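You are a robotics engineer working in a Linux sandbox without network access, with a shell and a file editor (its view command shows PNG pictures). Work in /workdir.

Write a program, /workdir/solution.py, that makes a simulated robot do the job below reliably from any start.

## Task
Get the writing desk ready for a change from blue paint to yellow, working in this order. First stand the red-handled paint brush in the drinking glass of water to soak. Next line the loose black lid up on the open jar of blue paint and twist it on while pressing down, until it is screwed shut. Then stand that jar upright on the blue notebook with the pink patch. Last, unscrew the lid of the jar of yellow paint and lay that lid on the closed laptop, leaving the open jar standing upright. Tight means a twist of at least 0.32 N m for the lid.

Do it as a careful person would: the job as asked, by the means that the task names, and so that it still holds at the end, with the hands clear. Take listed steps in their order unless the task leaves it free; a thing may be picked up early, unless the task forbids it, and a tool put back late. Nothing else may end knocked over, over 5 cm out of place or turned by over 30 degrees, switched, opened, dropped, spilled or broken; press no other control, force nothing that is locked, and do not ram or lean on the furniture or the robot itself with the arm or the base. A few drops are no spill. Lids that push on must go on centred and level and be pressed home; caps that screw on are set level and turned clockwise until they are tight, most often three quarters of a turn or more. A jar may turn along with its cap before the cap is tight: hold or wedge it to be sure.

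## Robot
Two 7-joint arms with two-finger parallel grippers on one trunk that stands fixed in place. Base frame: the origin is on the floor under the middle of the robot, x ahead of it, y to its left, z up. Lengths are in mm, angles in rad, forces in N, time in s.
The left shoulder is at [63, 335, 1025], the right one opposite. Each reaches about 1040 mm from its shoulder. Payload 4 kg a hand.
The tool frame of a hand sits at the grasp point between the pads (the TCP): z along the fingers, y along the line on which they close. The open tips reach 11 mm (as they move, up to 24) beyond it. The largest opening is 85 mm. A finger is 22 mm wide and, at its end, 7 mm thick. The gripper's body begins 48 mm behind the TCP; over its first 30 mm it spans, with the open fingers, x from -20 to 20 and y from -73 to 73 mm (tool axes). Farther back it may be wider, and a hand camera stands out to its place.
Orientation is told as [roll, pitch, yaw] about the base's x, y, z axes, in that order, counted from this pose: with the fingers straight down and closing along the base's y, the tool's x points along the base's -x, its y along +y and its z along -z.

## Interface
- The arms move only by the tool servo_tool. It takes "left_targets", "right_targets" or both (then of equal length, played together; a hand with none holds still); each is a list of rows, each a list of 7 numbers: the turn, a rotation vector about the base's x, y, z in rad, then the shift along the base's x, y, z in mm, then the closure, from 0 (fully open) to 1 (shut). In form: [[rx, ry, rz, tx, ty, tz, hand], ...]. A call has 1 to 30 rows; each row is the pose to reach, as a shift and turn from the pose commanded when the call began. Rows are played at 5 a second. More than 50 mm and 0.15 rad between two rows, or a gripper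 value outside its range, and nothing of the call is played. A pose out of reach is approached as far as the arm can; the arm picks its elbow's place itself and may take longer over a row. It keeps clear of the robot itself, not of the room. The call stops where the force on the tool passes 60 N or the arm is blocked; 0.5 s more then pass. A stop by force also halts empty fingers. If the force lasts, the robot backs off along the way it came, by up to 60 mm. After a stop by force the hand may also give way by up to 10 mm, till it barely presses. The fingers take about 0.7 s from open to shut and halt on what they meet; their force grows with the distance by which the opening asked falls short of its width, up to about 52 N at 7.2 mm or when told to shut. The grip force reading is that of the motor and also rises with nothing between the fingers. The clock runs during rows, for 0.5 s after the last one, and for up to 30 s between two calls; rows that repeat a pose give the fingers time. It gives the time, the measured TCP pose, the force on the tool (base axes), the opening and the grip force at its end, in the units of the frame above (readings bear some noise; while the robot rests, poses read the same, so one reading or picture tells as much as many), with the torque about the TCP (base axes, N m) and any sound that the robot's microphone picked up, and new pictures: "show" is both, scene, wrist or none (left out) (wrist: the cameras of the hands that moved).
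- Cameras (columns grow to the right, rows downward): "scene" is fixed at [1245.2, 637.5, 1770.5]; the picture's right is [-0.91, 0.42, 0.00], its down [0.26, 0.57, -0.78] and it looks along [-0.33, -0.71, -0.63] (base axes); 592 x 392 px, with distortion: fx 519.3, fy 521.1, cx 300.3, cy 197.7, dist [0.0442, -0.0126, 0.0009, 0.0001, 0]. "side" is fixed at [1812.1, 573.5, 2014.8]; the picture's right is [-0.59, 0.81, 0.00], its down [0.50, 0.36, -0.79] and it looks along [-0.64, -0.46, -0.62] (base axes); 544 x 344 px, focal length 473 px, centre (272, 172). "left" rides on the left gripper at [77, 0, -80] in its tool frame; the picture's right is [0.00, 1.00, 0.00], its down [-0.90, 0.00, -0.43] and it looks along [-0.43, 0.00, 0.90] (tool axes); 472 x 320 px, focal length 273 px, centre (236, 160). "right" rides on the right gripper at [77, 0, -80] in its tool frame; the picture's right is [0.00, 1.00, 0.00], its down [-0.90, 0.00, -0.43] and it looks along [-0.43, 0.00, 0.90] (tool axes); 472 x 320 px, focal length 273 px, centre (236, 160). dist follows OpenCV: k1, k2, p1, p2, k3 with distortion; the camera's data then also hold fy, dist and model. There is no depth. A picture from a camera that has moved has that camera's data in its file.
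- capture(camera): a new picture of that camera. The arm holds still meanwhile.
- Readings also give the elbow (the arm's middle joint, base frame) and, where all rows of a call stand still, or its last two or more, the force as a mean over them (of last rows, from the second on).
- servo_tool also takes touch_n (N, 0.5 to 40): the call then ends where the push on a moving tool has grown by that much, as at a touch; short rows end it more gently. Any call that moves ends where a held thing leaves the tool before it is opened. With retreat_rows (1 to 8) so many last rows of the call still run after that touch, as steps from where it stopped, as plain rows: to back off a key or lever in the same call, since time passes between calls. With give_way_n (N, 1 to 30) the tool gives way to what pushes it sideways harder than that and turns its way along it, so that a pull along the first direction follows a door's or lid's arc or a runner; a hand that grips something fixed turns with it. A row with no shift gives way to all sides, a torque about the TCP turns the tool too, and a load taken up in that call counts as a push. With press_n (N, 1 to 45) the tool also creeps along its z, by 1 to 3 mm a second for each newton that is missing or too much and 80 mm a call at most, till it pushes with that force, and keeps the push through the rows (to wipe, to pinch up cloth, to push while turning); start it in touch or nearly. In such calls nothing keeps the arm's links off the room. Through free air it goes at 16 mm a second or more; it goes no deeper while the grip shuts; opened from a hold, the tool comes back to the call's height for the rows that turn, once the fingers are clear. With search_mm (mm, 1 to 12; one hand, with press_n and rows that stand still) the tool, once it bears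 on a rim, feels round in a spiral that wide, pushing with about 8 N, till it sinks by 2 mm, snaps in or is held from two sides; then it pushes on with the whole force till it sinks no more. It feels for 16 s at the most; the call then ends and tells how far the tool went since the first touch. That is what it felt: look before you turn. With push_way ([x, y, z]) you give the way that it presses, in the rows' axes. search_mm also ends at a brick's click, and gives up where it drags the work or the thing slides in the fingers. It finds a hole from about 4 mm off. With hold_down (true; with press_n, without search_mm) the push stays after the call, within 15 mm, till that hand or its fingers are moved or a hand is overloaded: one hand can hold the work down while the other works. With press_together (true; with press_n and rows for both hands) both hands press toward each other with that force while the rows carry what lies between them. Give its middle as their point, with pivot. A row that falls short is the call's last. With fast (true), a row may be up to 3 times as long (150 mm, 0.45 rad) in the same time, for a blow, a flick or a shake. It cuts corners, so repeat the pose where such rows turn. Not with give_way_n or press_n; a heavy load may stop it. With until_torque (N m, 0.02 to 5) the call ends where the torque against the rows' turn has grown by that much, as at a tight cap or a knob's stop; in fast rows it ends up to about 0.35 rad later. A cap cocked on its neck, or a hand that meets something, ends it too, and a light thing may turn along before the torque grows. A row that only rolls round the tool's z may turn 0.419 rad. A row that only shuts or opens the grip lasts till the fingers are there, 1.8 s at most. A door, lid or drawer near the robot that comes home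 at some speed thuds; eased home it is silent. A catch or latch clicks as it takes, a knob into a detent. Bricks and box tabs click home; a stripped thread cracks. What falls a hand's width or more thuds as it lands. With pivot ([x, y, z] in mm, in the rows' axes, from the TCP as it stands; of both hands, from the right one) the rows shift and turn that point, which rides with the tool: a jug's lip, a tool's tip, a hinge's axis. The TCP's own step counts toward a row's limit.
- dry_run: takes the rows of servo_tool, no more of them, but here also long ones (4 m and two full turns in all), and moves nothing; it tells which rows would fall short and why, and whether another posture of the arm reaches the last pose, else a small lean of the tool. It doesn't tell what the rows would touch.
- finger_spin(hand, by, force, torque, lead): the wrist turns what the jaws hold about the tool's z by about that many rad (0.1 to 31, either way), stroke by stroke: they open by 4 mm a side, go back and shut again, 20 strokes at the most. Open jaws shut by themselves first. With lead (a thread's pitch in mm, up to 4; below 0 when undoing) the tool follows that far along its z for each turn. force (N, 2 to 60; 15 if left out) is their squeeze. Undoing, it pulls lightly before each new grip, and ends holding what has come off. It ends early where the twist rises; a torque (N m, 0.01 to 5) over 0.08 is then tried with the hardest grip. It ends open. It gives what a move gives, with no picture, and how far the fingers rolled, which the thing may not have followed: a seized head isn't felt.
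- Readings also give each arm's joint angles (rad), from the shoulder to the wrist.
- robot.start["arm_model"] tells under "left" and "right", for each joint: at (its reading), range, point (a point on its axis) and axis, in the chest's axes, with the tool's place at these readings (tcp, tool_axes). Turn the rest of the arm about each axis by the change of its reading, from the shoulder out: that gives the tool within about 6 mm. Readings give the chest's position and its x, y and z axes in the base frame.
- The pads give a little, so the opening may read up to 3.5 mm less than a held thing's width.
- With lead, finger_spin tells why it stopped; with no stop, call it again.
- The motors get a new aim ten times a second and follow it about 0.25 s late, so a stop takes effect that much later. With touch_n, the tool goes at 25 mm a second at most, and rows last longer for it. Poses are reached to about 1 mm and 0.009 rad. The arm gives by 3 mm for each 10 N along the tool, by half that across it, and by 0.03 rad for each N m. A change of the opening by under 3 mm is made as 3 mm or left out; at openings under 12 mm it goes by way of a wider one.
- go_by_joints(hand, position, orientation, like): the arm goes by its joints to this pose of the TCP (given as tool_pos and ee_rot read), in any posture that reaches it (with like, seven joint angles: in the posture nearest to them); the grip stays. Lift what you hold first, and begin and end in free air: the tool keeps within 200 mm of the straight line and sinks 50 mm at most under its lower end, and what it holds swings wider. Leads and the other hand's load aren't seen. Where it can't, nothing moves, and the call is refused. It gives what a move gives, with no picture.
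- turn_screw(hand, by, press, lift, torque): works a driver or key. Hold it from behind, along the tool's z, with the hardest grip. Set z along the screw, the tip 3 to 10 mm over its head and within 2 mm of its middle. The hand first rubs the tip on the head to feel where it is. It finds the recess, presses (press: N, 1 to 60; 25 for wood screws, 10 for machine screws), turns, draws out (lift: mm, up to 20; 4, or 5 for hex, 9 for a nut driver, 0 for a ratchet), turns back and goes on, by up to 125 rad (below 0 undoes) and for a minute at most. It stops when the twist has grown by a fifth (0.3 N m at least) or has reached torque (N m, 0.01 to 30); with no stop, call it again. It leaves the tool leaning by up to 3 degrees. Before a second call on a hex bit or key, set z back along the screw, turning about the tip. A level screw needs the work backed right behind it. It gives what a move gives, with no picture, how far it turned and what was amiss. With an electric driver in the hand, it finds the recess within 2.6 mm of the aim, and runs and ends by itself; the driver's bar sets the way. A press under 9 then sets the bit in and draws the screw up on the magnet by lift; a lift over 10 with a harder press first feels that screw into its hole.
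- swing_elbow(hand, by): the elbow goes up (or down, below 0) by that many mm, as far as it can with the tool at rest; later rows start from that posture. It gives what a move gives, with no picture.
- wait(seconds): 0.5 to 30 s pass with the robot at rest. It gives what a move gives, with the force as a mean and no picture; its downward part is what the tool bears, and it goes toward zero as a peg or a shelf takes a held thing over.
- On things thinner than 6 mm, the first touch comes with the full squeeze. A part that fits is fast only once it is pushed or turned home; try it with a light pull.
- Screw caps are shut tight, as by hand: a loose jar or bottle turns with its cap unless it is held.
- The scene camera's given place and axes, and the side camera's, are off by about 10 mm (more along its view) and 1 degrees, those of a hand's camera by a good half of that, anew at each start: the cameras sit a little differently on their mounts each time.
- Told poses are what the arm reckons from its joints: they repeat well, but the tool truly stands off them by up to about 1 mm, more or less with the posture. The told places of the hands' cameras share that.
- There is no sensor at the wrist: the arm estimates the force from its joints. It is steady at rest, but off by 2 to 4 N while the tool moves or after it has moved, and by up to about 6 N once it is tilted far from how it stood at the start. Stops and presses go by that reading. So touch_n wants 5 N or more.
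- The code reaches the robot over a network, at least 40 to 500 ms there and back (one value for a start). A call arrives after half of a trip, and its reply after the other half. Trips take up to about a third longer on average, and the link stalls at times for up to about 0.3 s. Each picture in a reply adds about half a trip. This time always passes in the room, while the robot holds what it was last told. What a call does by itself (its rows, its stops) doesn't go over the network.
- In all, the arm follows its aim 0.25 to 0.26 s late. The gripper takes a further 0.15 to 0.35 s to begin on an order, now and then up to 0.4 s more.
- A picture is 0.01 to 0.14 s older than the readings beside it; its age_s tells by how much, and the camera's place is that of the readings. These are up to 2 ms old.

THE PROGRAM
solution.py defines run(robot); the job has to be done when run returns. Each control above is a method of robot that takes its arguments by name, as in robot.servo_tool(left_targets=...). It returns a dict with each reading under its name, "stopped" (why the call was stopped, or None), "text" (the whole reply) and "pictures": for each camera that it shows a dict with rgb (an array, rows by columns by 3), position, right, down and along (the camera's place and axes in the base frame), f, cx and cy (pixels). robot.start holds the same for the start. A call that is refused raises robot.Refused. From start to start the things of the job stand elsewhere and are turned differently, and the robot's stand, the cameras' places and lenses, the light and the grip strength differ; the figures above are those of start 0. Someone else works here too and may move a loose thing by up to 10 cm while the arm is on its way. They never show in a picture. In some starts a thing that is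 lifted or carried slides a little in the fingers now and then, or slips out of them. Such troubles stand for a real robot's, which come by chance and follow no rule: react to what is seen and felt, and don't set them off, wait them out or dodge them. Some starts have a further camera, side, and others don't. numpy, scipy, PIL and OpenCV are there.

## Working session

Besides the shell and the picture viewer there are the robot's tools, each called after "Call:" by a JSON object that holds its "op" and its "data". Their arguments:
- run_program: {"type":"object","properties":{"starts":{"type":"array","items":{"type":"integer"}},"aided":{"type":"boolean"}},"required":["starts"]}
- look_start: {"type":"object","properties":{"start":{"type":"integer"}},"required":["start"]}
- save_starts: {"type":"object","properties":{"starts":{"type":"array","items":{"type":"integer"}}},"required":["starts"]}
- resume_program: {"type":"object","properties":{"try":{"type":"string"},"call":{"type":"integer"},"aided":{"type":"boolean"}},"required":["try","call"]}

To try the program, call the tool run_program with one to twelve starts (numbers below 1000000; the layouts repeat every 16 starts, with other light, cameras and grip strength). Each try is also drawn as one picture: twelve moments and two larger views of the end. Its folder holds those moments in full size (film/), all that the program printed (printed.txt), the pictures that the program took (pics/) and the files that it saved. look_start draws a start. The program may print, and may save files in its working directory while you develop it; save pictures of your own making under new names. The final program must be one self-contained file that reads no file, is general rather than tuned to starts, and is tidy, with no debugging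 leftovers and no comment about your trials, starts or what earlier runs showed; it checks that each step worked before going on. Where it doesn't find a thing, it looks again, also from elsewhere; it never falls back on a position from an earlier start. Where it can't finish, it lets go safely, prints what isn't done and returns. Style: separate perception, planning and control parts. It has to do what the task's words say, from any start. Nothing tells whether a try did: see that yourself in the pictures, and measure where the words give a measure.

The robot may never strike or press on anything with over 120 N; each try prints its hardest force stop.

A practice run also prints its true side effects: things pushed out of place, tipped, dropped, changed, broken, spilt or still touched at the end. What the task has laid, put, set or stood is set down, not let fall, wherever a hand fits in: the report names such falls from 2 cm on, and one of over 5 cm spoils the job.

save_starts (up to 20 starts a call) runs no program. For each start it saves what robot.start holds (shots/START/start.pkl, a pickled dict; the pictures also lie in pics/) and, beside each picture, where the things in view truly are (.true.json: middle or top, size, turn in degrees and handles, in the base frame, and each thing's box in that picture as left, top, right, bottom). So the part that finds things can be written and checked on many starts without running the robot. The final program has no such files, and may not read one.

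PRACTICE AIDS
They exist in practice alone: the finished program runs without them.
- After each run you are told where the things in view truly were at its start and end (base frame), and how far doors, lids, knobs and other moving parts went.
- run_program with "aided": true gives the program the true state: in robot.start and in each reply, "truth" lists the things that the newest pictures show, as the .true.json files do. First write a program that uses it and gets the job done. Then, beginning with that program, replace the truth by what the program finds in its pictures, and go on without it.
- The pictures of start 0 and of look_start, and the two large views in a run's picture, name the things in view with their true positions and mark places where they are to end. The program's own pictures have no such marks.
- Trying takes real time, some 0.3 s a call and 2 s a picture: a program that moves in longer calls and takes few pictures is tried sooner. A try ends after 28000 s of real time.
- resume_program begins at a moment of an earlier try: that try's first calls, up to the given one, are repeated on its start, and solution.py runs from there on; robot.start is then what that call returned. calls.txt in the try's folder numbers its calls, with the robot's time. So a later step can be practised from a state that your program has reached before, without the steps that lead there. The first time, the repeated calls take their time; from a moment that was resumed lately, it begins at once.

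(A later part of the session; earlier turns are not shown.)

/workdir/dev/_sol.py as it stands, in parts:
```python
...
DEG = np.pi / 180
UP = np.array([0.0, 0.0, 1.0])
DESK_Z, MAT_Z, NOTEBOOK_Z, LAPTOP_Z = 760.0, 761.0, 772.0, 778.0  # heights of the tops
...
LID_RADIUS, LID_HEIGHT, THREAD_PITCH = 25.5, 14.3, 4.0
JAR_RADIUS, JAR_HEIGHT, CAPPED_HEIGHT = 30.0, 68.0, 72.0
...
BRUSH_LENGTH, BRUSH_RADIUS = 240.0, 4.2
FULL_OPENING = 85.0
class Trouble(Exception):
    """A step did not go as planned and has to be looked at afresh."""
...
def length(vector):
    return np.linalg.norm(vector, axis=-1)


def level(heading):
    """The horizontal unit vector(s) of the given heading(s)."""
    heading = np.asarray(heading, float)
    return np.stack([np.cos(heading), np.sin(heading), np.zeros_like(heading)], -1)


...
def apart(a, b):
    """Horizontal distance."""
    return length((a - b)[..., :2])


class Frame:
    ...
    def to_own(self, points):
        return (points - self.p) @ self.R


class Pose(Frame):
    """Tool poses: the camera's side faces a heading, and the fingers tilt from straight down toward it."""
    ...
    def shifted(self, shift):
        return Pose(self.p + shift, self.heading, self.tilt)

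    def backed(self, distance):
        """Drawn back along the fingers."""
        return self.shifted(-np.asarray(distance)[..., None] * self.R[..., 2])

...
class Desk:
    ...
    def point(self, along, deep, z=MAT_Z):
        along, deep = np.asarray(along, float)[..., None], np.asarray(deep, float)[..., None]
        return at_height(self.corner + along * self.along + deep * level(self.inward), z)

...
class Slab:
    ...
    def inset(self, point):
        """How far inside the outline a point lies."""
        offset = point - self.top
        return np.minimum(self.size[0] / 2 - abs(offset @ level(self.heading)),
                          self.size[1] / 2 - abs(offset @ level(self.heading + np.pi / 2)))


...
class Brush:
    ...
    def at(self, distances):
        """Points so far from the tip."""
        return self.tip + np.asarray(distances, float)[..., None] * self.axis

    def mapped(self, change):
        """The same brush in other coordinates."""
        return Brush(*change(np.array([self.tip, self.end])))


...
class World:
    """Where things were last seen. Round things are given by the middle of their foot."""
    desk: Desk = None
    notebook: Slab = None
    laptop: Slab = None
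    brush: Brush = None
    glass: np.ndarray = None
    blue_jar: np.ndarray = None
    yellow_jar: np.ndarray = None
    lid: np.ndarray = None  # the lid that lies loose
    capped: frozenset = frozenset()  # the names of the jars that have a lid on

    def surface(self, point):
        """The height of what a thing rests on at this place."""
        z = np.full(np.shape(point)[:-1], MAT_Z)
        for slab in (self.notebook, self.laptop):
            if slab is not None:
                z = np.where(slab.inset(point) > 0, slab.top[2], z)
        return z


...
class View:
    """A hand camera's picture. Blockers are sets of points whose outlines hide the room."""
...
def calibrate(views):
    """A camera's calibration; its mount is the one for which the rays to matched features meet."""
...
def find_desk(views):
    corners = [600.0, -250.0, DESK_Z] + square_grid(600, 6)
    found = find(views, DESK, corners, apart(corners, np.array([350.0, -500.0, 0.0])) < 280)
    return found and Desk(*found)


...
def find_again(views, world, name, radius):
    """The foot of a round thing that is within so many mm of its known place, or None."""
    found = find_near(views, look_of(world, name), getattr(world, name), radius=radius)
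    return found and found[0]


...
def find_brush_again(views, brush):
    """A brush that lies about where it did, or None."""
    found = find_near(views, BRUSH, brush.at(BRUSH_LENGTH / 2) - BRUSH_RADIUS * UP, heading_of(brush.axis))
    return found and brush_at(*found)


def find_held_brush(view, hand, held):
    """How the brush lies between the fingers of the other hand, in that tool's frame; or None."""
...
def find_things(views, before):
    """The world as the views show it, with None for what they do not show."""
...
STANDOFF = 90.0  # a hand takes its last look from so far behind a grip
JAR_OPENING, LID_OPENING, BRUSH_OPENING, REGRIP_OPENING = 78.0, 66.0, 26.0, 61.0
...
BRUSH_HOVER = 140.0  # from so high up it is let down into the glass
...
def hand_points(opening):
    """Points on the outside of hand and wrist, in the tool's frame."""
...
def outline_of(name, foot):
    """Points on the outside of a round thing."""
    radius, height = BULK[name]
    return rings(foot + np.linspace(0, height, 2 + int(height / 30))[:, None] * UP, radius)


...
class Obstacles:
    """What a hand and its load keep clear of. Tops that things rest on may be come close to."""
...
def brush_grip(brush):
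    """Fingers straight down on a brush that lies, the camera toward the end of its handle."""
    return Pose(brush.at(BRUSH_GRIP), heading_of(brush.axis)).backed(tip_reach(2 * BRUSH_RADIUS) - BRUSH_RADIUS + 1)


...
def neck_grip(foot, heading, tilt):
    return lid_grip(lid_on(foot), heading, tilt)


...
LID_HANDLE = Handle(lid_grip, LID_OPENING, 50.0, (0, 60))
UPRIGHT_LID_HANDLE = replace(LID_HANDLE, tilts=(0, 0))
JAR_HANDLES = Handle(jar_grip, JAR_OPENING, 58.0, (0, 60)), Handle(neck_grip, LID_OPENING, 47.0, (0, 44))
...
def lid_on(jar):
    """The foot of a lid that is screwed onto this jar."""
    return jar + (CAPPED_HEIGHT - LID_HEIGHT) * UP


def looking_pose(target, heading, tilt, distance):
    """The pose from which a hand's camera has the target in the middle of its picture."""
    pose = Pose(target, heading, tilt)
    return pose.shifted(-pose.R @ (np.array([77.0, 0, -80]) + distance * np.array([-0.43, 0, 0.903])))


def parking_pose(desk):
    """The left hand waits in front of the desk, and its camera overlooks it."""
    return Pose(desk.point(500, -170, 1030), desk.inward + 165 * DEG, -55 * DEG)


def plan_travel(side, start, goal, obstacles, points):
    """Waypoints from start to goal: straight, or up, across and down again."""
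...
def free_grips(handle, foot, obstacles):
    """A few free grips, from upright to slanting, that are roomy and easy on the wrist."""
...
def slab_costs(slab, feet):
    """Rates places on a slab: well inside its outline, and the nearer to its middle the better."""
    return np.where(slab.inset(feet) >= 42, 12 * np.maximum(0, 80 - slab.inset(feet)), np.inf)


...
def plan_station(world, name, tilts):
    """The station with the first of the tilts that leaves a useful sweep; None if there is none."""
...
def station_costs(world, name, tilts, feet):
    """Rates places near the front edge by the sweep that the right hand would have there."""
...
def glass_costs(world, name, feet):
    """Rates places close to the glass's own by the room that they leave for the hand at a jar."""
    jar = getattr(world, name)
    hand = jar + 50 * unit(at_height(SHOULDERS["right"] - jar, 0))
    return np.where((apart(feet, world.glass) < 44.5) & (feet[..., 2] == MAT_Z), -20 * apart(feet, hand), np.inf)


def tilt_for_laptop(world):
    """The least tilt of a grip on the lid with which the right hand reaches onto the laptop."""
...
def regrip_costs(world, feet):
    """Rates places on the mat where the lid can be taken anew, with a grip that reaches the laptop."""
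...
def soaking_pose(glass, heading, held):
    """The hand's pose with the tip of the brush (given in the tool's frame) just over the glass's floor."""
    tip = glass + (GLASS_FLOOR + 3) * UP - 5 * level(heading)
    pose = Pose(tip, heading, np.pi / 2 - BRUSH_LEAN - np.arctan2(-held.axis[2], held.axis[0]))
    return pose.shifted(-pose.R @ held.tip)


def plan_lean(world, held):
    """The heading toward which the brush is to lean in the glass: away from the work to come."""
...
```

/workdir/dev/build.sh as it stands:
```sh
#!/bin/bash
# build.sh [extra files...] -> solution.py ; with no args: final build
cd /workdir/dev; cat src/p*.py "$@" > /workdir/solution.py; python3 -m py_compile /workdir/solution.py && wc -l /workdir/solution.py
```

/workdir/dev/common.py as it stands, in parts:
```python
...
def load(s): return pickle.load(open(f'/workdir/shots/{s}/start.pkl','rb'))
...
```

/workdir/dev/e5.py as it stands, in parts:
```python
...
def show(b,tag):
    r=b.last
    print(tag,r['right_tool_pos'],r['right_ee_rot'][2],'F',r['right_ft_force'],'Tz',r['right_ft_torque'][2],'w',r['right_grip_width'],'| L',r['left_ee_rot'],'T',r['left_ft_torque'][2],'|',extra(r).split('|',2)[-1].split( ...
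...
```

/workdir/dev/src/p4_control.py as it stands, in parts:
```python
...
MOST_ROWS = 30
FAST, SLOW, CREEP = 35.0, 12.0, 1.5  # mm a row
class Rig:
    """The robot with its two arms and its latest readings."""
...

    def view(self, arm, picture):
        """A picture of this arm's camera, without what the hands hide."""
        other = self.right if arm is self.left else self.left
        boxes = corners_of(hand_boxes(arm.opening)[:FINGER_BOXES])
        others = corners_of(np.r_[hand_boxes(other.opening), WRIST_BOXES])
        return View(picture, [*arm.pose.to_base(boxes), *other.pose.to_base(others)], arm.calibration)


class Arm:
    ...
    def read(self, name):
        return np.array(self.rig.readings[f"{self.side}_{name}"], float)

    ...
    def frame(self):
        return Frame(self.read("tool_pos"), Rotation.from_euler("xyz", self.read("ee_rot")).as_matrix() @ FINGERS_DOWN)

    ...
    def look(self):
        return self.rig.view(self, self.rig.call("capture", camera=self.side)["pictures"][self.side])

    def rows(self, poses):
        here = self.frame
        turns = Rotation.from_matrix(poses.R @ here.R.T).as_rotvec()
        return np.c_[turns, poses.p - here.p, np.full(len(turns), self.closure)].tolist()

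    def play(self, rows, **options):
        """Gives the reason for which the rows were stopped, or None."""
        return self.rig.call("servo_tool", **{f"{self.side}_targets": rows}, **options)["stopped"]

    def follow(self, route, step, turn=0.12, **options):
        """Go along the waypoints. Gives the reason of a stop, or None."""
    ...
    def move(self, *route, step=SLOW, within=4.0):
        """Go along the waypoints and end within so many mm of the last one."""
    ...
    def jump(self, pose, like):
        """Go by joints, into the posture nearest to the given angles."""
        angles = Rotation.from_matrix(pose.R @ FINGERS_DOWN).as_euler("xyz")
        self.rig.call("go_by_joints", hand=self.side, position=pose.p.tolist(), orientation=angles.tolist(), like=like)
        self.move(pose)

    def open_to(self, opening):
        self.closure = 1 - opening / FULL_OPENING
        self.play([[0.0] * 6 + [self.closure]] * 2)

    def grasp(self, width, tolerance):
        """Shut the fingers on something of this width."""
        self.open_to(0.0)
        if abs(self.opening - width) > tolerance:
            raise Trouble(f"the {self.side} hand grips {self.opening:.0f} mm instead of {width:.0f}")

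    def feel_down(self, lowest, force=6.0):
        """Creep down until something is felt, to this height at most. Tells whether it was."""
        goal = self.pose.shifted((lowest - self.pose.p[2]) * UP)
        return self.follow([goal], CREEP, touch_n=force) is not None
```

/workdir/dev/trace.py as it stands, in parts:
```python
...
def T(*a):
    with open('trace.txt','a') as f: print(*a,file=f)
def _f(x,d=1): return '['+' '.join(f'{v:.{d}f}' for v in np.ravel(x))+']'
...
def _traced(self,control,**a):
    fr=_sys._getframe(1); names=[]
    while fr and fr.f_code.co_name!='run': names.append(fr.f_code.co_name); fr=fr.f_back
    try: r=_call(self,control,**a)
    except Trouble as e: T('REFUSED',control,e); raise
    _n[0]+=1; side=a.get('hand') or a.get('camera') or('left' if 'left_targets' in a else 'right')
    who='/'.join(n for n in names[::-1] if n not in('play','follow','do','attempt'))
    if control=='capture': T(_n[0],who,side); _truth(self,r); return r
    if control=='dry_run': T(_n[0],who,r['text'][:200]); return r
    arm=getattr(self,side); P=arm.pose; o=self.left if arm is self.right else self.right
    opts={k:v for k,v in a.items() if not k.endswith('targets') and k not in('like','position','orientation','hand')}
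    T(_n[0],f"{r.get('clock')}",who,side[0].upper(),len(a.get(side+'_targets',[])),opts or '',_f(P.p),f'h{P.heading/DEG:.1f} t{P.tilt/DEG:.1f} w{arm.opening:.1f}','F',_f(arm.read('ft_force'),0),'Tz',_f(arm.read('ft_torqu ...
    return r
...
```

```bash
cd /workdir/dev; python3 - <<'E'
p='src/p4_control.py'; s=open(p).read()
a=s.index('    def open_to(self')
s=s[:a]+'''    def open_to(self, opening):
        self.closure = 1 - opening / FULL_OPENING
        self.play([[0.0] * 6 + [self.closure]] * 2)

    def grasp(self, width, tolerance=3.5):
        """Shut the fingers on something of this width."""
        self.open_to(0.0)
        if abs(self.opening - width) > tolerance:
            raise Trouble(f"the {self.side} hand grips {self.opening:.0f} mm instead of {width:.0f}")

    @property
    def holding(self):
        return self.closure == 1 and self.opening > 2.5

    def creep(self, rise, force=6.0):
        """Go slowly up or down. Tells whether something stopped the hand on the way."""
        held = self.holding
        stop = self.follow([self.pose.shifted(rise * UP)], CREEP, touch_n=force)
        if held and not self.holding:
            raise Trouble(f"the {self.side} hand lost what it held")
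        return stop is not None

    def touch_down(self, height):
        """Go down until the hand bears on something. Gives how far over the expected height that is."""
        above = np.inf
        while self.creep(min(height - 7 - self.pose.p[2], -4)):
            before, above = above, self.pose.p[2] - height
            if above < 3 or before - above < 1:
                return above
        raise Trouble(f"the {self.side} hand felt nothing where it expected to")

    def twist(self, axis, angle, step, **options):
        """Turn about the vertical through a point, following a thread. Tells whether it was stopped."""
        turns = np.linspace(0, angle, 1 + min(MOST_ROWS, int(np.ceil(abs(angle) / step))))[1:]
        poses = self.pose.turned(turns, axis).shifted(THREAD_PITCH * turns[:, None] / (2 * np.pi) * UP)
        return self.play(self.rows(poses), **options) is not None
'''
open(p,'w').write(s)
E
cat > src/p5_skills.py <<'E'


HUB = np.array([430.0, -370.0, 1080.0])  # where the right hand is free to turn
RIGHT_POSTURE = [0.2, 0.1, 0.4, 1.6, -0.1, 1.4, -0.3]  # at the hub, with the wrist unwound
LEFT_POSTURE = [0.8, 1.0, 0.3, 1.8, 0.0, -1.0, 2.5]  # with the elbow inward, high over the chair
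VANTAGES = (  # the place looked at (along, deep), the hand's heading and tilt, the camera's distance
    [(130, 100, -10, 25, 400), (350, 170, -45, 45, 420), (370, 200, 40, 25, 400), (520, 170, 10, 35, 410),
     (720, 220, 15, 52, 480)],
    [(110, 60, 30, 20, 420), (300, 250, 5, 40, 440), (430, 80, -30, 25, 410), (560, 260, -15, 55, 500),
     (660, 110, 45, 42, 440)])
TIGHT, SNUG = 0.55, 0.4  # N m; the lid is turned until it stands the first, well over the 0.32 asked


@dataclass
class Load:
    """What the right hand carries: its name, its outline in the tool's frame, and where it was taken."""
    name: str
    points: np.ndarray
    origin: Pose


class Hands:
    """What the two hands can do together, and what they know of the desk."""

    def __init__(self, robot):
        self.rig = Rig(robot)
        self.left, self.right = self.rig.left, self.rig.right
        self.world, self.load = World(), None

    def obstacles(self, arm, *without):
        other = self.rig.other(arm)
        return Obstacles(self.world, without, (other.pose, other.opening))

    def travel(self, arm, goal, *without, within=4.0):
        points = hand_points(round(arm.opening))
        if arm is self.right and self.load:
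            points, without = np.r_[points, self.load.points], (*without, self.load.name)
        arm.move(*plan_travel(arm.side, arm.pose, goal, self.obstacles(arm, *without), points), step=FAST, within=within)

    def get_ready(self):
        """Find the desk, bring both arms into their postures and calibrate the left camera."""
        views = [self.rig.view(arm, self.rig.robot.start["pictures"][arm.side]) for arm in (self.left, self.right)]
        for heading in (-180, -105, -30):
            self.right.move(Pose(HUB, heading * DEG), step=FAST)
            if self.world.desk is None:
                views.append(self.right.look())
                self.world.desk = find_desk(views)
        if self.world.desk is None:
            raise Trouble("the desk is not to be seen")
        park, views = parking_pose(self.world.desk), []
        self.left.jump(park, LEFT_POSTURE)
        for along, rise, turn, tilt in ((-90, 30, 25, 10), (0, 70, 5, 20), (70, 20, -10, 5), (0, 0, 0, 0)):
            self.left.move(Pose(park.p + along * self.world.desk.along + rise * UP, park.heading + turn * DEG,
                                park.tilt + tilt * DEG), step=FAST)
            views.append(self.left.look())
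        self.left.calibration = calibrate(views)

    def unwind_wrist(self):
        joints = self.right.read("joint angles")
        if abs(joints[4]) > 1.5 or joints[5] < 0:
            self.travel(self.right, Pose(HUB, -30 * DEG))
            self.right.jump(Pose(HUB, -30 * DEG), RIGHT_POSTURE)

    def survey(self, wanted):
        """Look the desk over, from further places if one of the wanted things does not show."""
        self.right.open_to(FULL_OPENING)
        self.unwind_wrist()
        views = []
        for vantages in VANTAGES:
            for along, deep, heading, tilt, distance in vantages:
                self.travel(self.right, looking_pose(self.world.desk.point(along, deep), heading * DEG, tilt * DEG, distance))
                views.append(self.right.look())
            if self.right.calibration is None:
                self.right.calibration = calibrate(views)
                views = [View(view.picture, view.blockers, self.right.calibration) for view in views]
                self.world.desk = find_desk(views) or self.world.desk
            world = find_things(views, self.world)
            missing = [name for name in wanted(world) if getattr(world, name) is None]
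            if not missing:
                self.world = world
                return
        raise Trouble("there is no sign of the " + " and the ".join(missing).replace("_", " "))

    def look_again(self, name, radius=8.0):
        """Make sure that a round thing is still in its place, and measure that from nearby."""
        foot = find_again([self.right.look()], self.world, name, radius)
        if foot is None:
            raise Trouble(f"the {name.replace('_', ' ')} is no longer where it was")
        shift = foot - getattr(self.world, name)
        setattr(self.world, name, foot)
        return shift

    def take(self, name, handle, grip):
        """Take hold of a round thing with the right hand."""
        self.right.open_to(handle.opening)
        self.travel(self.right, grip.backed(STANDOFF))
        grip = grip.shifted(self.look_again(name))
        self.right.move(grip.backed(STANDOFF - 15), grip, within=0.8)
        self.right.grasp(handle.width)
        self.load = Load(name, grip.to_own(outline_of(name, getattr(self.world, name))), grip)

    def release(self, opening):
        """Open the right hand and draw it back."""
        self.right.open_to(opening)
        self.load = None
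        self.right.move(self.right.pose.backed(STANDOFF))

    def plan_carry(self, name, cost_of):
        return plan_carry(self.world, name, cost_of, self.obstacles(self.right, name), self.load and self.right.pose)

    def carry(self, name, cost_of):
        """Set a round thing down at a place that cost_of rates well. Tells whether there was one."""
        carry = self.plan_carry(name, cost_of)
        if carry is None:
            return False
        height = carry.grip.p[2] + carry.foot[2] - getattr(self.world, name)[2]
        if not self.load:
            self.take(name, carry.handle, carry.grip)
        self.right.move(self.right.pose.shifted((carry.route[0].p[2] - self.right.pose.p[2]) * UP), *carry.route[1:],
                        carry.route[-1].shifted((height + 16 - carry.route[-1].p[2]) * UP))
        self.right.touch_down(height)
        setattr(self.world, name, carry.foot)
        self.release(carry.handle.opening)
        return True

    def hold_jar(self, name, station):
        """Steady a jar with the left hand, under the eye of the right one, and measure where it then is."""
        self.right.open_to(LID_OPENING)
        self.travel(self.right, neck_grip(getattr(self.world, name), np.mean(station.sweep), station.tilt).backed(STANDOFF))
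        self.left.open_to(JAR_OPENING)
        self.travel(self.left, station.hold.backed(STANDOFF))
        hold = station.hold.shifted(self.look_again(name))
        self.left.move(hold.backed(STANDOFF - 15), hold, within=0.8)
        self.left.grasp(JAR_HANDLES[0].width)
        self.look_again(name)

    def free_jar(self):
        """Open the left hand and park it."""
        park = parking_pose(self.world.desk)
        if self.left.closure == 1:
            self.left.open_to(JAR_OPENING)
        if self.left.pose.p[2] < MAT_Z + 60:
            self.left.move(self.left.pose.backed(STANDOFF))
        if length(self.left.pose.p - park.p) > 30:
            self.travel(self.left, park)
            self.left.jump(park, LEFT_POSTURE)

    def seat_lid(self, jar):
        """Set the held lid on a jar so that it sinks over the neck."""
        pose = self.right.pose
        seated = neck_grip(jar, pose.heading, pose.tilt).shifted(3 * UP)
        self.right.move(seated.shifted(18 * UP), within=0.5)
        above = self.right.touch_down(seated.p[2])
        if above > 4:
            self.right.play([[0.0] * 6 + [1.0]] * 2, press_n=10, search_mm=6)
            above = self.right.pose.p[2] - seated.p[2]
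        if abs(above) > 4:
            raise Trouble("the lid does not sink onto the jar's neck")

    def regrip_lid(self, jar, heading, tilt, rise):
        """Take the lid on a jar anew, at another heading."""
        self.right.open_to(REGRIP_OPENING)
        self.right.move(*neck_grip(jar, np.linspace(self.right.pose.heading, heading, 7)[1:], tilt).shifted(rise * UP),
                        within=1.5)
        self.right.grasp(LID_HANDLE.width)

    def screw_on(self, jar, station):
        """Press the seated lid down and turn it clockwise until it is tight. Gives the angle turned."""
        turned, snug = 0.0, False
        while turned < 3 * np.pi:
            start = self.right.pose.heading
            angle, step, torque = (max(station.sweep[0] - start, -0.6), 0.025, TIGHT) if snug else (station.sweep[0] - start, 0.08, SNUG)
            stopped = self.right.twist(jar, angle, step, press_n=10, push_way=(-UP).tolist(), until_torque=torque)
            turned += start - self.right.pose.heading
            if not self.right.holding:
                raise Trouble("the lid has left the fingers")
            if stopped and snug:
                return turned
            snug = stopped
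            self.regrip_lid(jar, station.sweep[1], station.tilt, 1.0)
        raise Trouble("the lid turns without getting tight")

    def unscrew(self, jar, station):
        """Turn the lid counterclockwise until a light pull lifts it off."""
        self.travel(self.right, neck_grip(jar, station.sweep[0], station.tilt).backed(STANDOFF))
        self.right.move(neck_grip(jar, station.sweep[0], station.tilt), within=0.8)
        self.right.grasp(LID_HANDLE.width)
        turned = 0.0
        while turned < 5 * np.pi:
            start = self.right.pose.heading
            self.right.twist(jar, station.sweep[1] - start, 0.08)
            turned += max(self.right.pose.heading - start, 0.2)
            grip = self.right.pose
            if turned > 1.7 * np.pi and not self.right.creep(18, force=8):
                self.world.lid = lid_on(jar) + (self.right.pose.p[2] - grip.p[2] + 3) * UP
                self.load = Load("lid", self.right.pose.to_own(outline_of("lid", self.world.lid)), grip)
                return
            self.regrip_lid(jar, station.sweep[0], station.tilt, min(3.0, THREAD_PITCH * turned / (2 * np.pi)))
        raise Trouble("the lid does not come off")

    def take_brush(self):
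        """Pick the lying brush up by its handle. Gives it in the tool's frame."""
        self.right.open_to(BRUSH_OPENING)
        self.travel(self.right, brush_grip(self.world.brush).backed(STANDOFF))
        brush = find_brush_again([self.right.look()], self.world.brush)
        if brush is None:
            raise Trouble("the brush is no longer where it was")
        grip = brush_grip(brush)
        self.right.move(grip.backed(STANDOFF - 15), grip.backed(12), within=0.8)
        self.right.move(grip, step=4.0, within=0.8)
        self.right.grasp(6.0)
        held = brush.mapped(grip.to_own)
        self.world.brush, self.load = brush, Load("brush", held.at(np.linspace(0, BRUSH_LENGTH, 25)), grip)
        self.right.move(grip.shifted(60 * UP))
        return held

    def hover_over_glass(self, lean, held):
        """Bring the brush over the glass, wherever that is by then. Gives the brush as it is then held."""
        for _ in range(3):
            hover = soaking_pose(self.world.glass, max(lean, -15 * DEG), held).shifted(BRUSH_HOVER * UP)
            self.travel(self.right, hover.shifted(-170 * level(hover.heading)))
            glass = find_again([self.right.look(), self.left.look()], self.world, "glass", 130)
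            if glass is None:
                raise Trouble("the glass is not to be seen")
            self.travel(self.right, hover.shifted(glass - self.world.glass))
            self.world.glass, view = glass, self.left.look()
            held = find_held_brush(view, self.right.frame, held)
            if held is None:
                raise Trouble("the brush is not to be seen in the hand")
            now = find_again([view], self.world, "glass", 130)
            if now is None or apart(now, glass) < 15:
                return held
            self.world.glass = now
        raise Trouble("the glass does not stay in one place")

    def let_go(self):
        """Put back what the right hand carries and draw both hands clear."""
        if self.load and self.right.holding:
            origin = self.load.origin
            if apart(self.right.pose.p, origin.p) > 8:
                self.travel(self.right, origin.shifted(30 * UP))
            self.right.touch_down(origin.p[2])
        if self.right.pose.p[2] < MAT_Z + 200:
            self.release(min(FULL_OPENING, self.right.opening + 16) if self.right.holding else max(self.right.opening, 20))
        self.load = None
        self.free_jar()
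E
cat > src/p6_job.py <<'E'


# ======================================================================================
# The job
# ======================================================================================

class Job:
    ATTEMPTS = 5  # for each step

    def __init__(self, robot):
        self.hands = Hands(robot)
        self.lid_tight = self.lid_laid = False
        self.steps = [("stand the brush in the glass", self.brush_soaks, self.soak_brush),
                      ("screw the lid onto the blue jar", lambda: self.lid_tight, self.close_blue_jar),
                      ("stand the blue jar on the notebook", self.jar_on_notebook, self.shelve_blue_jar),
                      ("lay the yellow jar's lid on the laptop", self.yellow_jar_open, self.open_yellow_jar)]

    @property
    def world(self):
        return self.hands.world

    def brush_soaks(self):
        return self.world.brush is not None and self.world.brush.standing

    def jar_on_notebook(self):
        return self.lid_tight and self.world.notebook.inset(self.world.blue_jar) > JAR_RADIUS

    def yellow_jar_open(self):
        return self.lid_laid and "yellow_jar" not in self.world.capped

    def wanted(self, world):
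        """The things that have to show on the desk."""
        jar = "yellow_jar" if self.lid_tight else "blue_jar"
        loose = ["lid"] if jar not in world.capped and not self.lid_laid else []
        return ["notebook", "laptop", "brush", "glass", "blue_jar", "yellow_jar", *loose]

    def find_station(self, name, tilts):
        """Make room, as far as needed, for both hands to work on a jar."""
        def fetched():
            return plan_station(self.world, name, tilts) or (
                self.hands.carry(name, lambda feet: station_costs(self.world, name, tilts, feet))
                and plan_station(self.world, name, tilts))

        station = fetched()
        if not station and self.world.lid is not None and self.world.notebook.inset(self.world.lid) < 0:
            station = self.hands.carry("lid", lambda feet: slab_costs(self.world.notebook, feet)) and fetched()
        if not station and not self.brush_soaks():
            station = self.hands.carry("glass", lambda feet: glass_costs(self.world, name, feet)) and fetched()
        if not station:
            raise Trouble(f"there is no room to work on the {name.replace('_', ' ')}")
        return station

    def soak_brush(self):
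        hands = self.hands
        if not self.lid_tight:
            self.find_station("blue_jar", [0.0])
        lean = plan_lean(self.world, self.world.brush.mapped(brush_grip(self.world.brush).to_own))
        held = hands.hover_over_glass(lean, hands.take_brush())
        goal = soaking_pose(self.world.glass, lean, held)
        hands.right.move(goal.shifted(BRUSH_HOVER * UP), within=1.5)
        if hands.right.follow([goal], 5.0, touch_n=7) and hands.right.pose.p[2] > goal.p[2] + 15:
            hands.right.move(goal.shifted(BRUSH_HOVER * UP))
            raise Trouble("the brush does not go into the glass")
        self.world.brush = held.mapped(hands.right.frame.to_base)
        hands.release(BRUSH_OPENING)

    def close_blue_jar(self):
        hands, station = self.hands, self.find_station("blue_jar", [0.0])
        hands.hold_jar("blue_jar", station)
        jar = self.world.blue_jar
        if "blue_jar" in self.world.capped:
            hands.unscrew(jar, station)
        else:
            grips = free_grips(UPRIGHT_LID_HANDLE, self.world.lid, hands.obstacles(hands.right, "lid"))
            if not grips:
                raise Trouble("there is no room to take the lid")
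            hands.take("lid", LID_HANDLE, grips[0])
        hands.travel(hands.right, neck_grip(jar, station.sweep[1], 0.0).shifted(30 * UP))
        hands.seat_lid(jar)
        hands.load, self.world.lid, self.world.capped = None, None, self.world.capped | {"blue_jar"}
        if hands.screw_on(jar, station) < 0.5 * np.pi:
            raise Trouble("the lid is stuck askew on the jar")
        self.lid_tight = True
        hands.release(LID_OPENING)
        hands.free_jar()

    def shelve_blue_jar(self):
        if not self.hands.carry("blue_jar", lambda feet: slab_costs(self.world.notebook, feet)):
            raise Trouble("there is no way for the blue jar to the notebook")

    def open_yellow_jar(self):
        hands = self.hands
        if "yellow_jar" in self.world.capped:
            enough = tilt_for_laptop(self.world)
            station = self.find_station("yellow_jar", sorted(np.arange(0, 37, 6) * DEG, key=lambda tilt: (tilt < enough, tilt)))
            hands.hold_jar("yellow_jar", station)
            hands.unscrew(self.world.yellow_jar, station)
            self.world.capped -= {"yellow_jar"}
            hands.free_jar()

        def lay_lid():
            return hands.carry("lid", lambda feet: slab_costs(self.world.laptop, feet))

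        if not (lay_lid() or hands.carry("lid", lambda feet: regrip_costs(self.world, feet)) and lay_lid()):
            raise Trouble("there is no way for the lid to the laptop")
        self.lid_laid = True

    def undone(self):
        return [(words, action) for words, done, action in self.steps if not done()]

    def work(self):
        """Do the first step that is not done and look the desk over, until none is left."""
        self.hands.get_ready()
        self.hands.survey(self.wanted)
        attempts = {words: 0 for words, _, _ in self.steps}
        while self.undone():
            words, action = self.undone()[0]
            attempts[words] += 1
            if attempts[words] > self.ATTEMPTS:
                raise Trouble(f"{self.ATTEMPTS} attempts to {words} have failed")
            try:
                action()
            except Trouble as trouble:
                print(f"While trying to {words}: {trouble}.")
                self.hands.let_go()
            self.hands.survey(self.wanted)


def run(robot):
    job = Job(robot)
    try:
        job.work()
        print("All steps are done.")
    except Trouble as trouble:
        print(f"Stopping: {trouble}.")
        print("Not done: " + "; ".join(words for words, _ in job.undone()) + ".")
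E
python3 - <<'E'
p='/workdir/dev/src/p4_control.py'; s=open(p).read()
s=s.replace('''    def view(self, arm, picture):
        """A picture of this arm's camera, without what the hands hide."""
        other = self.right if arm is self.left else self.left
''','''    def other(self, arm):
        return self.right if arm is self.left else self.left

    def view(self, arm, picture):
        """A picture of this arm's camera, without what the hands hide."""
        other = self.other(arm)
''')
open(p,'w').write(s)
E
cat >> trace.py <<'E'
def _wrap(name,fmt):
    f=globals()[name]
    def g(*a,**k):
        t=_time.process_time(); r=f(*a,**k); T('   >',name,fmt(r,*a),f'{_time.process_time()-t:.1f}s'); return r
    globals()[name]=g
_o=lambda x:None if x is None else _f(x)
def _w(w,*a): return f"{set(w.capped)} "+' '.join(f'{n} {_o(getattr(w,n))}' for n in('glass','blue_jar','yellow_jar','lid'))+f" brush {w.brush and _f(w.brush.at(120))+_f(w.brush.axis,2)} nb {w.notebook and _f(w.notebook.top)} lap {w.laptop and _f(w.laptop.top)}"
_wrap('find_things',_w); _wrap('find_again',lambda r,v,w,n,rad:f'{n} {_o(r)}'); _wrap('calibrate',lambda r,v:_f(r.mount))
_wrap('find_held_brush',lambda r,v,h,held:f'{r and _f(r.tip)+_f(r.axis,2)} expected {_f(held.tip)}'); _wrap('find_brush_again',lambda r,*a:r and _f(r.at(120))+_f(r.axis,2))
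_wrap('plan_carry',lambda c,w,n,*a:c and f'{n} {c.handle.grip.__name__} h{c.grip.heading/DEG:.0f} t{c.grip.tilt/DEG:.0f} lift{c.route[0].p[2]-c.grip.p[2]:.0f} to {_f(c.foot)}')
_print=print
def print(*a,**k):
    _print(*a,**k)
    if 'file' not in k: T('PRINT',*a)
E
./build.sh trace.py
```

```text
1555 /workdir/solution.py
```

Call:
{"op": "run_program", "data": {"starts": [7,15], "aided": true}}

```text
start 7: the program ran to its end; ended at 176 s after 85 calls; force stops 0; side effects: none; picture: runs/014_start7/film.png
truly, at the start (base frame, mm): paint brush middle [469.0, -532.0, 776.0], turned -135.0 degrees; water glass top [717.0, -436.0, 770.0], turned -21.0 degrees; paint jar middle [653.0, -311.0, 795.0], turned -152.0 degrees; notebook middle [541.0, -541.0, 766.0], turned 138.0 degrees; paint jar middle [785.0, -234.0, 795.0], turned 135.0 degrees; laptop middle [996.0, -317.0, 766.0], turned 53.0 degrees; desk lamp arm middle [621.0, -737.0, 1034.0], turned to -0.3 degrees (shut -10.0, open 80.0); desk lamp head middle [683.0, -682.0, 1223.0], turned to 0.0 degrees (shut -50.0, open 10.0); desk lamp switch middle [598.0, -670.0, 795.0], turned to -0.0 degrees (shut 0.0, open 50.0); potted snake plant middle [375.0, -847.0, 895.0], turned 135.0 degrees; charm drawing middle [568.0, -878.0, 1009.0], turned 171.0 degrees; charm drawing middle [567.0, -878.0, 1145.0], turned 171.0 degrees; desk lamp middle [617.0, -695.0, 789.0], turned 135.0 degrees; lid middle [615.0, -389.0, 769.0], turned 135.0 degrees; lid middle [786.0, -234.0, 826.0], turned 135.0 degrees; drinking glass middle [717.0, -435.0, 823.0], turned -21.0 degrees
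truly, at the end (base frame, mm): paint brush middle [469.0, -532.0, 776.0], turned -135.0 degrees; water glass top [717.0, -436.0, 770.0], turned -21.0 degrees; paint jar middle [653.0, -311.0, 795.0], turned -152.0 degrees; notebook middle [541.0, -541.0, 766.0], turned 138.0 degrees; paint jar middle [785.0, -234.0, 795.0], turned 135.0 degrees; laptop middle [996.0, -317.0, 766.0], turned 53.0 degrees; lid middle [786.0, -234.0, 826.0], turned 135.0 degrees; pin box middle [1004.0, -467.0, 1168.0], turned -135.0 degrees; sticker pack middle [1082.0, -389.0, 1178.0], turned -135.0 degrees; woven desk mat middle [934.0, -276.0, 761.0], its own corners [[1313.0, -157.0, 761.0], [1058.0, 103.0, 761.0], [557.0, -386.0, 761.0], [812.0, -645.0, 761.0]], 100% lying open; laptop lid middle [998.0, -319.0, 775.0], turned to -0.0 degrees (shut 0.0, open 105.0); drinking glass middle [717.0, -435.0, 823.0], turned -21.0 degrees; bead box middle [1075.0, -396.0, 1294.0], turned -135.0 degrees; postcard pack middle [993.0, -477.0, 1297.0], turned -135.0 degrees; greeting note middle [1089.0, -466.0, 960.0], turned -135.0 degrees; binder clip jaw middle [875.0, -590.0, 1139.0], turned to -0.0 degrees (shut 0.0, open 30.0)
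truly, parts that move: desk lamp arm turns from -10 (shut) to 80 (open) degrees: -0.3 at the start, -0.3 to -0.3 on the way, -0.3 at the end; desk lamp head turns from -50 (shut) to 10 (open) degrees: 0 at the start, 0 to 0 on the way, 0 at the end; desk lamp switch turns from 0 (shut) to 50 (open) degrees: -0 at the start, -0 to -0 on the way, -0 at the end; binder clip jaw turns from 0 (shut) to 30 (open) degrees: -0 at the start, -0 to -0 on the way, -0 at the end; binder clip jaw turns from 0 (shut) to 30 (open) degrees: -0 at the start, -0 to -0 on the way, -0 at the end; binder clip jaw turns from 0 (shut) to 30 (open) degrees: -0 at the start, -0 to -0 on the way, -0 at the end; laptop lid turns from 0 (shut) to 105 (open) degrees: -0 at the start, -0 to -0 on the way, -0 at the end
While trying to stand the brush in the glass: there is no free way for the right hand.
While trying to stand the brush in the glass: there is no free way for the right hand.
While trying to stand the brush in the glass: there is no free way for the right hand.
While trying to stand the brush in the glass: there is no free way for the right hand.
While trying to stand the brush in the glass: there is no free way for the right hand.
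Stopping: 5 attempts to stand the brush in the glass have failed.
Not done: stand the brush in the glass; screw the lid onto the blue jar; stand the blue jar on the notebook; lay the yellow jar's lid on the laptop.

start 15: the program ran to its end; ended at 250 s after 112 calls; force stops 0; side effects: none; picture: runs/014_start15/film.png
truly, at the start (base frame, mm): paint brush middle [504.0, -497.0, 776.0], turned -135.0 degrees; water glass top [830.0, -445.0, 770.0], turned -127.0 degrees; paint jar middle [752.0, -317.0, 795.0], turned -34.0 degrees; notebook middle [576.0, -506.0, 766.0], turned 138.0 degrees; paint jar middle [821.0, -198.0, 795.0], turned 135.0 degrees; laptop middle [1061.0, -293.0, 766.0], turned -135.0 degrees; desk lamp arm middle [657.0, -702.0, 1034.0], turned to -0.3 degrees (shut -10.0, open 80.0); desk lamp switch middle [633.0, -634.0, 795.0], turned to -0.0 degrees (shut 0.0, open 50.0); potted snake plant middle [410.0, -812.0, 895.0], turned 135.0 degrees; desk lamp middle [653.0, -660.0, 789.0], turned 135.0 degrees; charm drawing middle [603.0, -843.0, 1009.0], turned 171.0 degrees; stone middle [340.0, -778.0, 807.0], turned 171.0 degrees; desk lamp head middle [719.0, -646.0, 1223.0], turned to 0.0 degrees (shut -50.0, open 10.0); charm drawing middle [602.0, -843.0, 1145.0], turned 171.0 degrees; lid middle [651.0, -353.0, 769.0], turned 135.0 degrees; desk tray middle [721.0, -644.0, 783.0], turned 135.0 degrees
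truly, at the end (base frame, mm): paint brush middle [871.0, -396.0, 765.0], turned -133.0 degrees; water glass top [839.0, -458.0, 770.0], turned -133.0 degrees; paint jar middle [723.0, -286.0, 795.0], turned -33.0 degrees; notebook middle [576.0, -506.0, 766.0], turned 138.0 degrees; paint jar middle [821.0, -198.0, 795.0], turned 135.0 degrees; laptop middle [1061.0, -293.0, 766.0], turned -135.0 degrees; lid middle [821.0, -199.0, 826.0], turned 135.0 degrees; pin box middle [1039.0, -431.0, 1168.0], turned -135.0 degrees; sticker pack middle [1117.0, -354.0, 1178.0], turned -135.0 degrees; woven desk mat middle [969.0, -241.0, 761.0], its own corners [[1349.0, -122.0, 761.0], [1094.0, 138.0, 761.0], [593.0, -350.0, 761.0], [848.0, -610.0, 761.0]], 100% lying open; bead box middle [1110.0, -361.0, 1294.0], turned -135.0 degrees; postcard pack middle [1029.0, -442.0, 1297.0], turned -135.0 degrees; greeting note middle [1124.0, -431.0, 960.0], turned -135.0 degrees; binder clip jaw middle [910.0, -555.0, 1139.0], turned to -0.0 degrees (shut 0.0, open 30.0); binder clip middle [913.0, -558.0, 1135.0], turned 135.0 degrees; laptop lid middle [1059.0, -291.0, 775.0], turned to -0.0 degrees (shut 0.0, open 105.0)
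truly, parts that move: desk lamp arm turns from -10 (shut) to 80 (open) degrees: -0.3 at the start, -0.3 to -0.3 on the way, -0.3 at the end; desk lamp switch turns from 0 (shut) to 50 (open) degrees: -0 at the start, -0 to -0 on the way, -0 at the end; desk lamp head turns from -50 (shut) to 10 (open) degrees: 0 at the start, 0 to 0.1 on the way, 0.1 at the end; binder clip jaw turns from 0 (shut) to 30 (open) degrees: -0 at the start, -0 to -0 on the way, -0 at the end; binder clip jaw turns from 0 (shut) to 30 (open) degrees: -0 at the start, -0 to -0 on the way, -0 at the end; binder clip jaw turns from 0 (shut) to 30 (open) degrees: -0 at the start, -0 to -0 on the way, -0 at the end; binder clip jaw turns from 0 (shut) to 30 (open) degrees: -0 at the start, -0 to -0 on the way, -0 at the end; laptop lid turns from 0 (shut) to 105 (open) degrees: -0 at the start, -0 to -0 on the way, -0 at the end
While trying to stand the brush in the glass: there is no free way for the right hand.
While trying to stand the brush in the glass: there is no free way for the right hand.
While trying to stand the brush in the glass: there is no free way for the right hand.
While trying to stand the brush in the glass: there is no free way for the right hand.
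Stopping: 5 attempts to stand the brush in the glass have failed.
Not done: stand the brush in the glass; screw the lid onto the blue jar; stand the blue jar on the notebook; lay the yellow jar's lid on the laptop.
```

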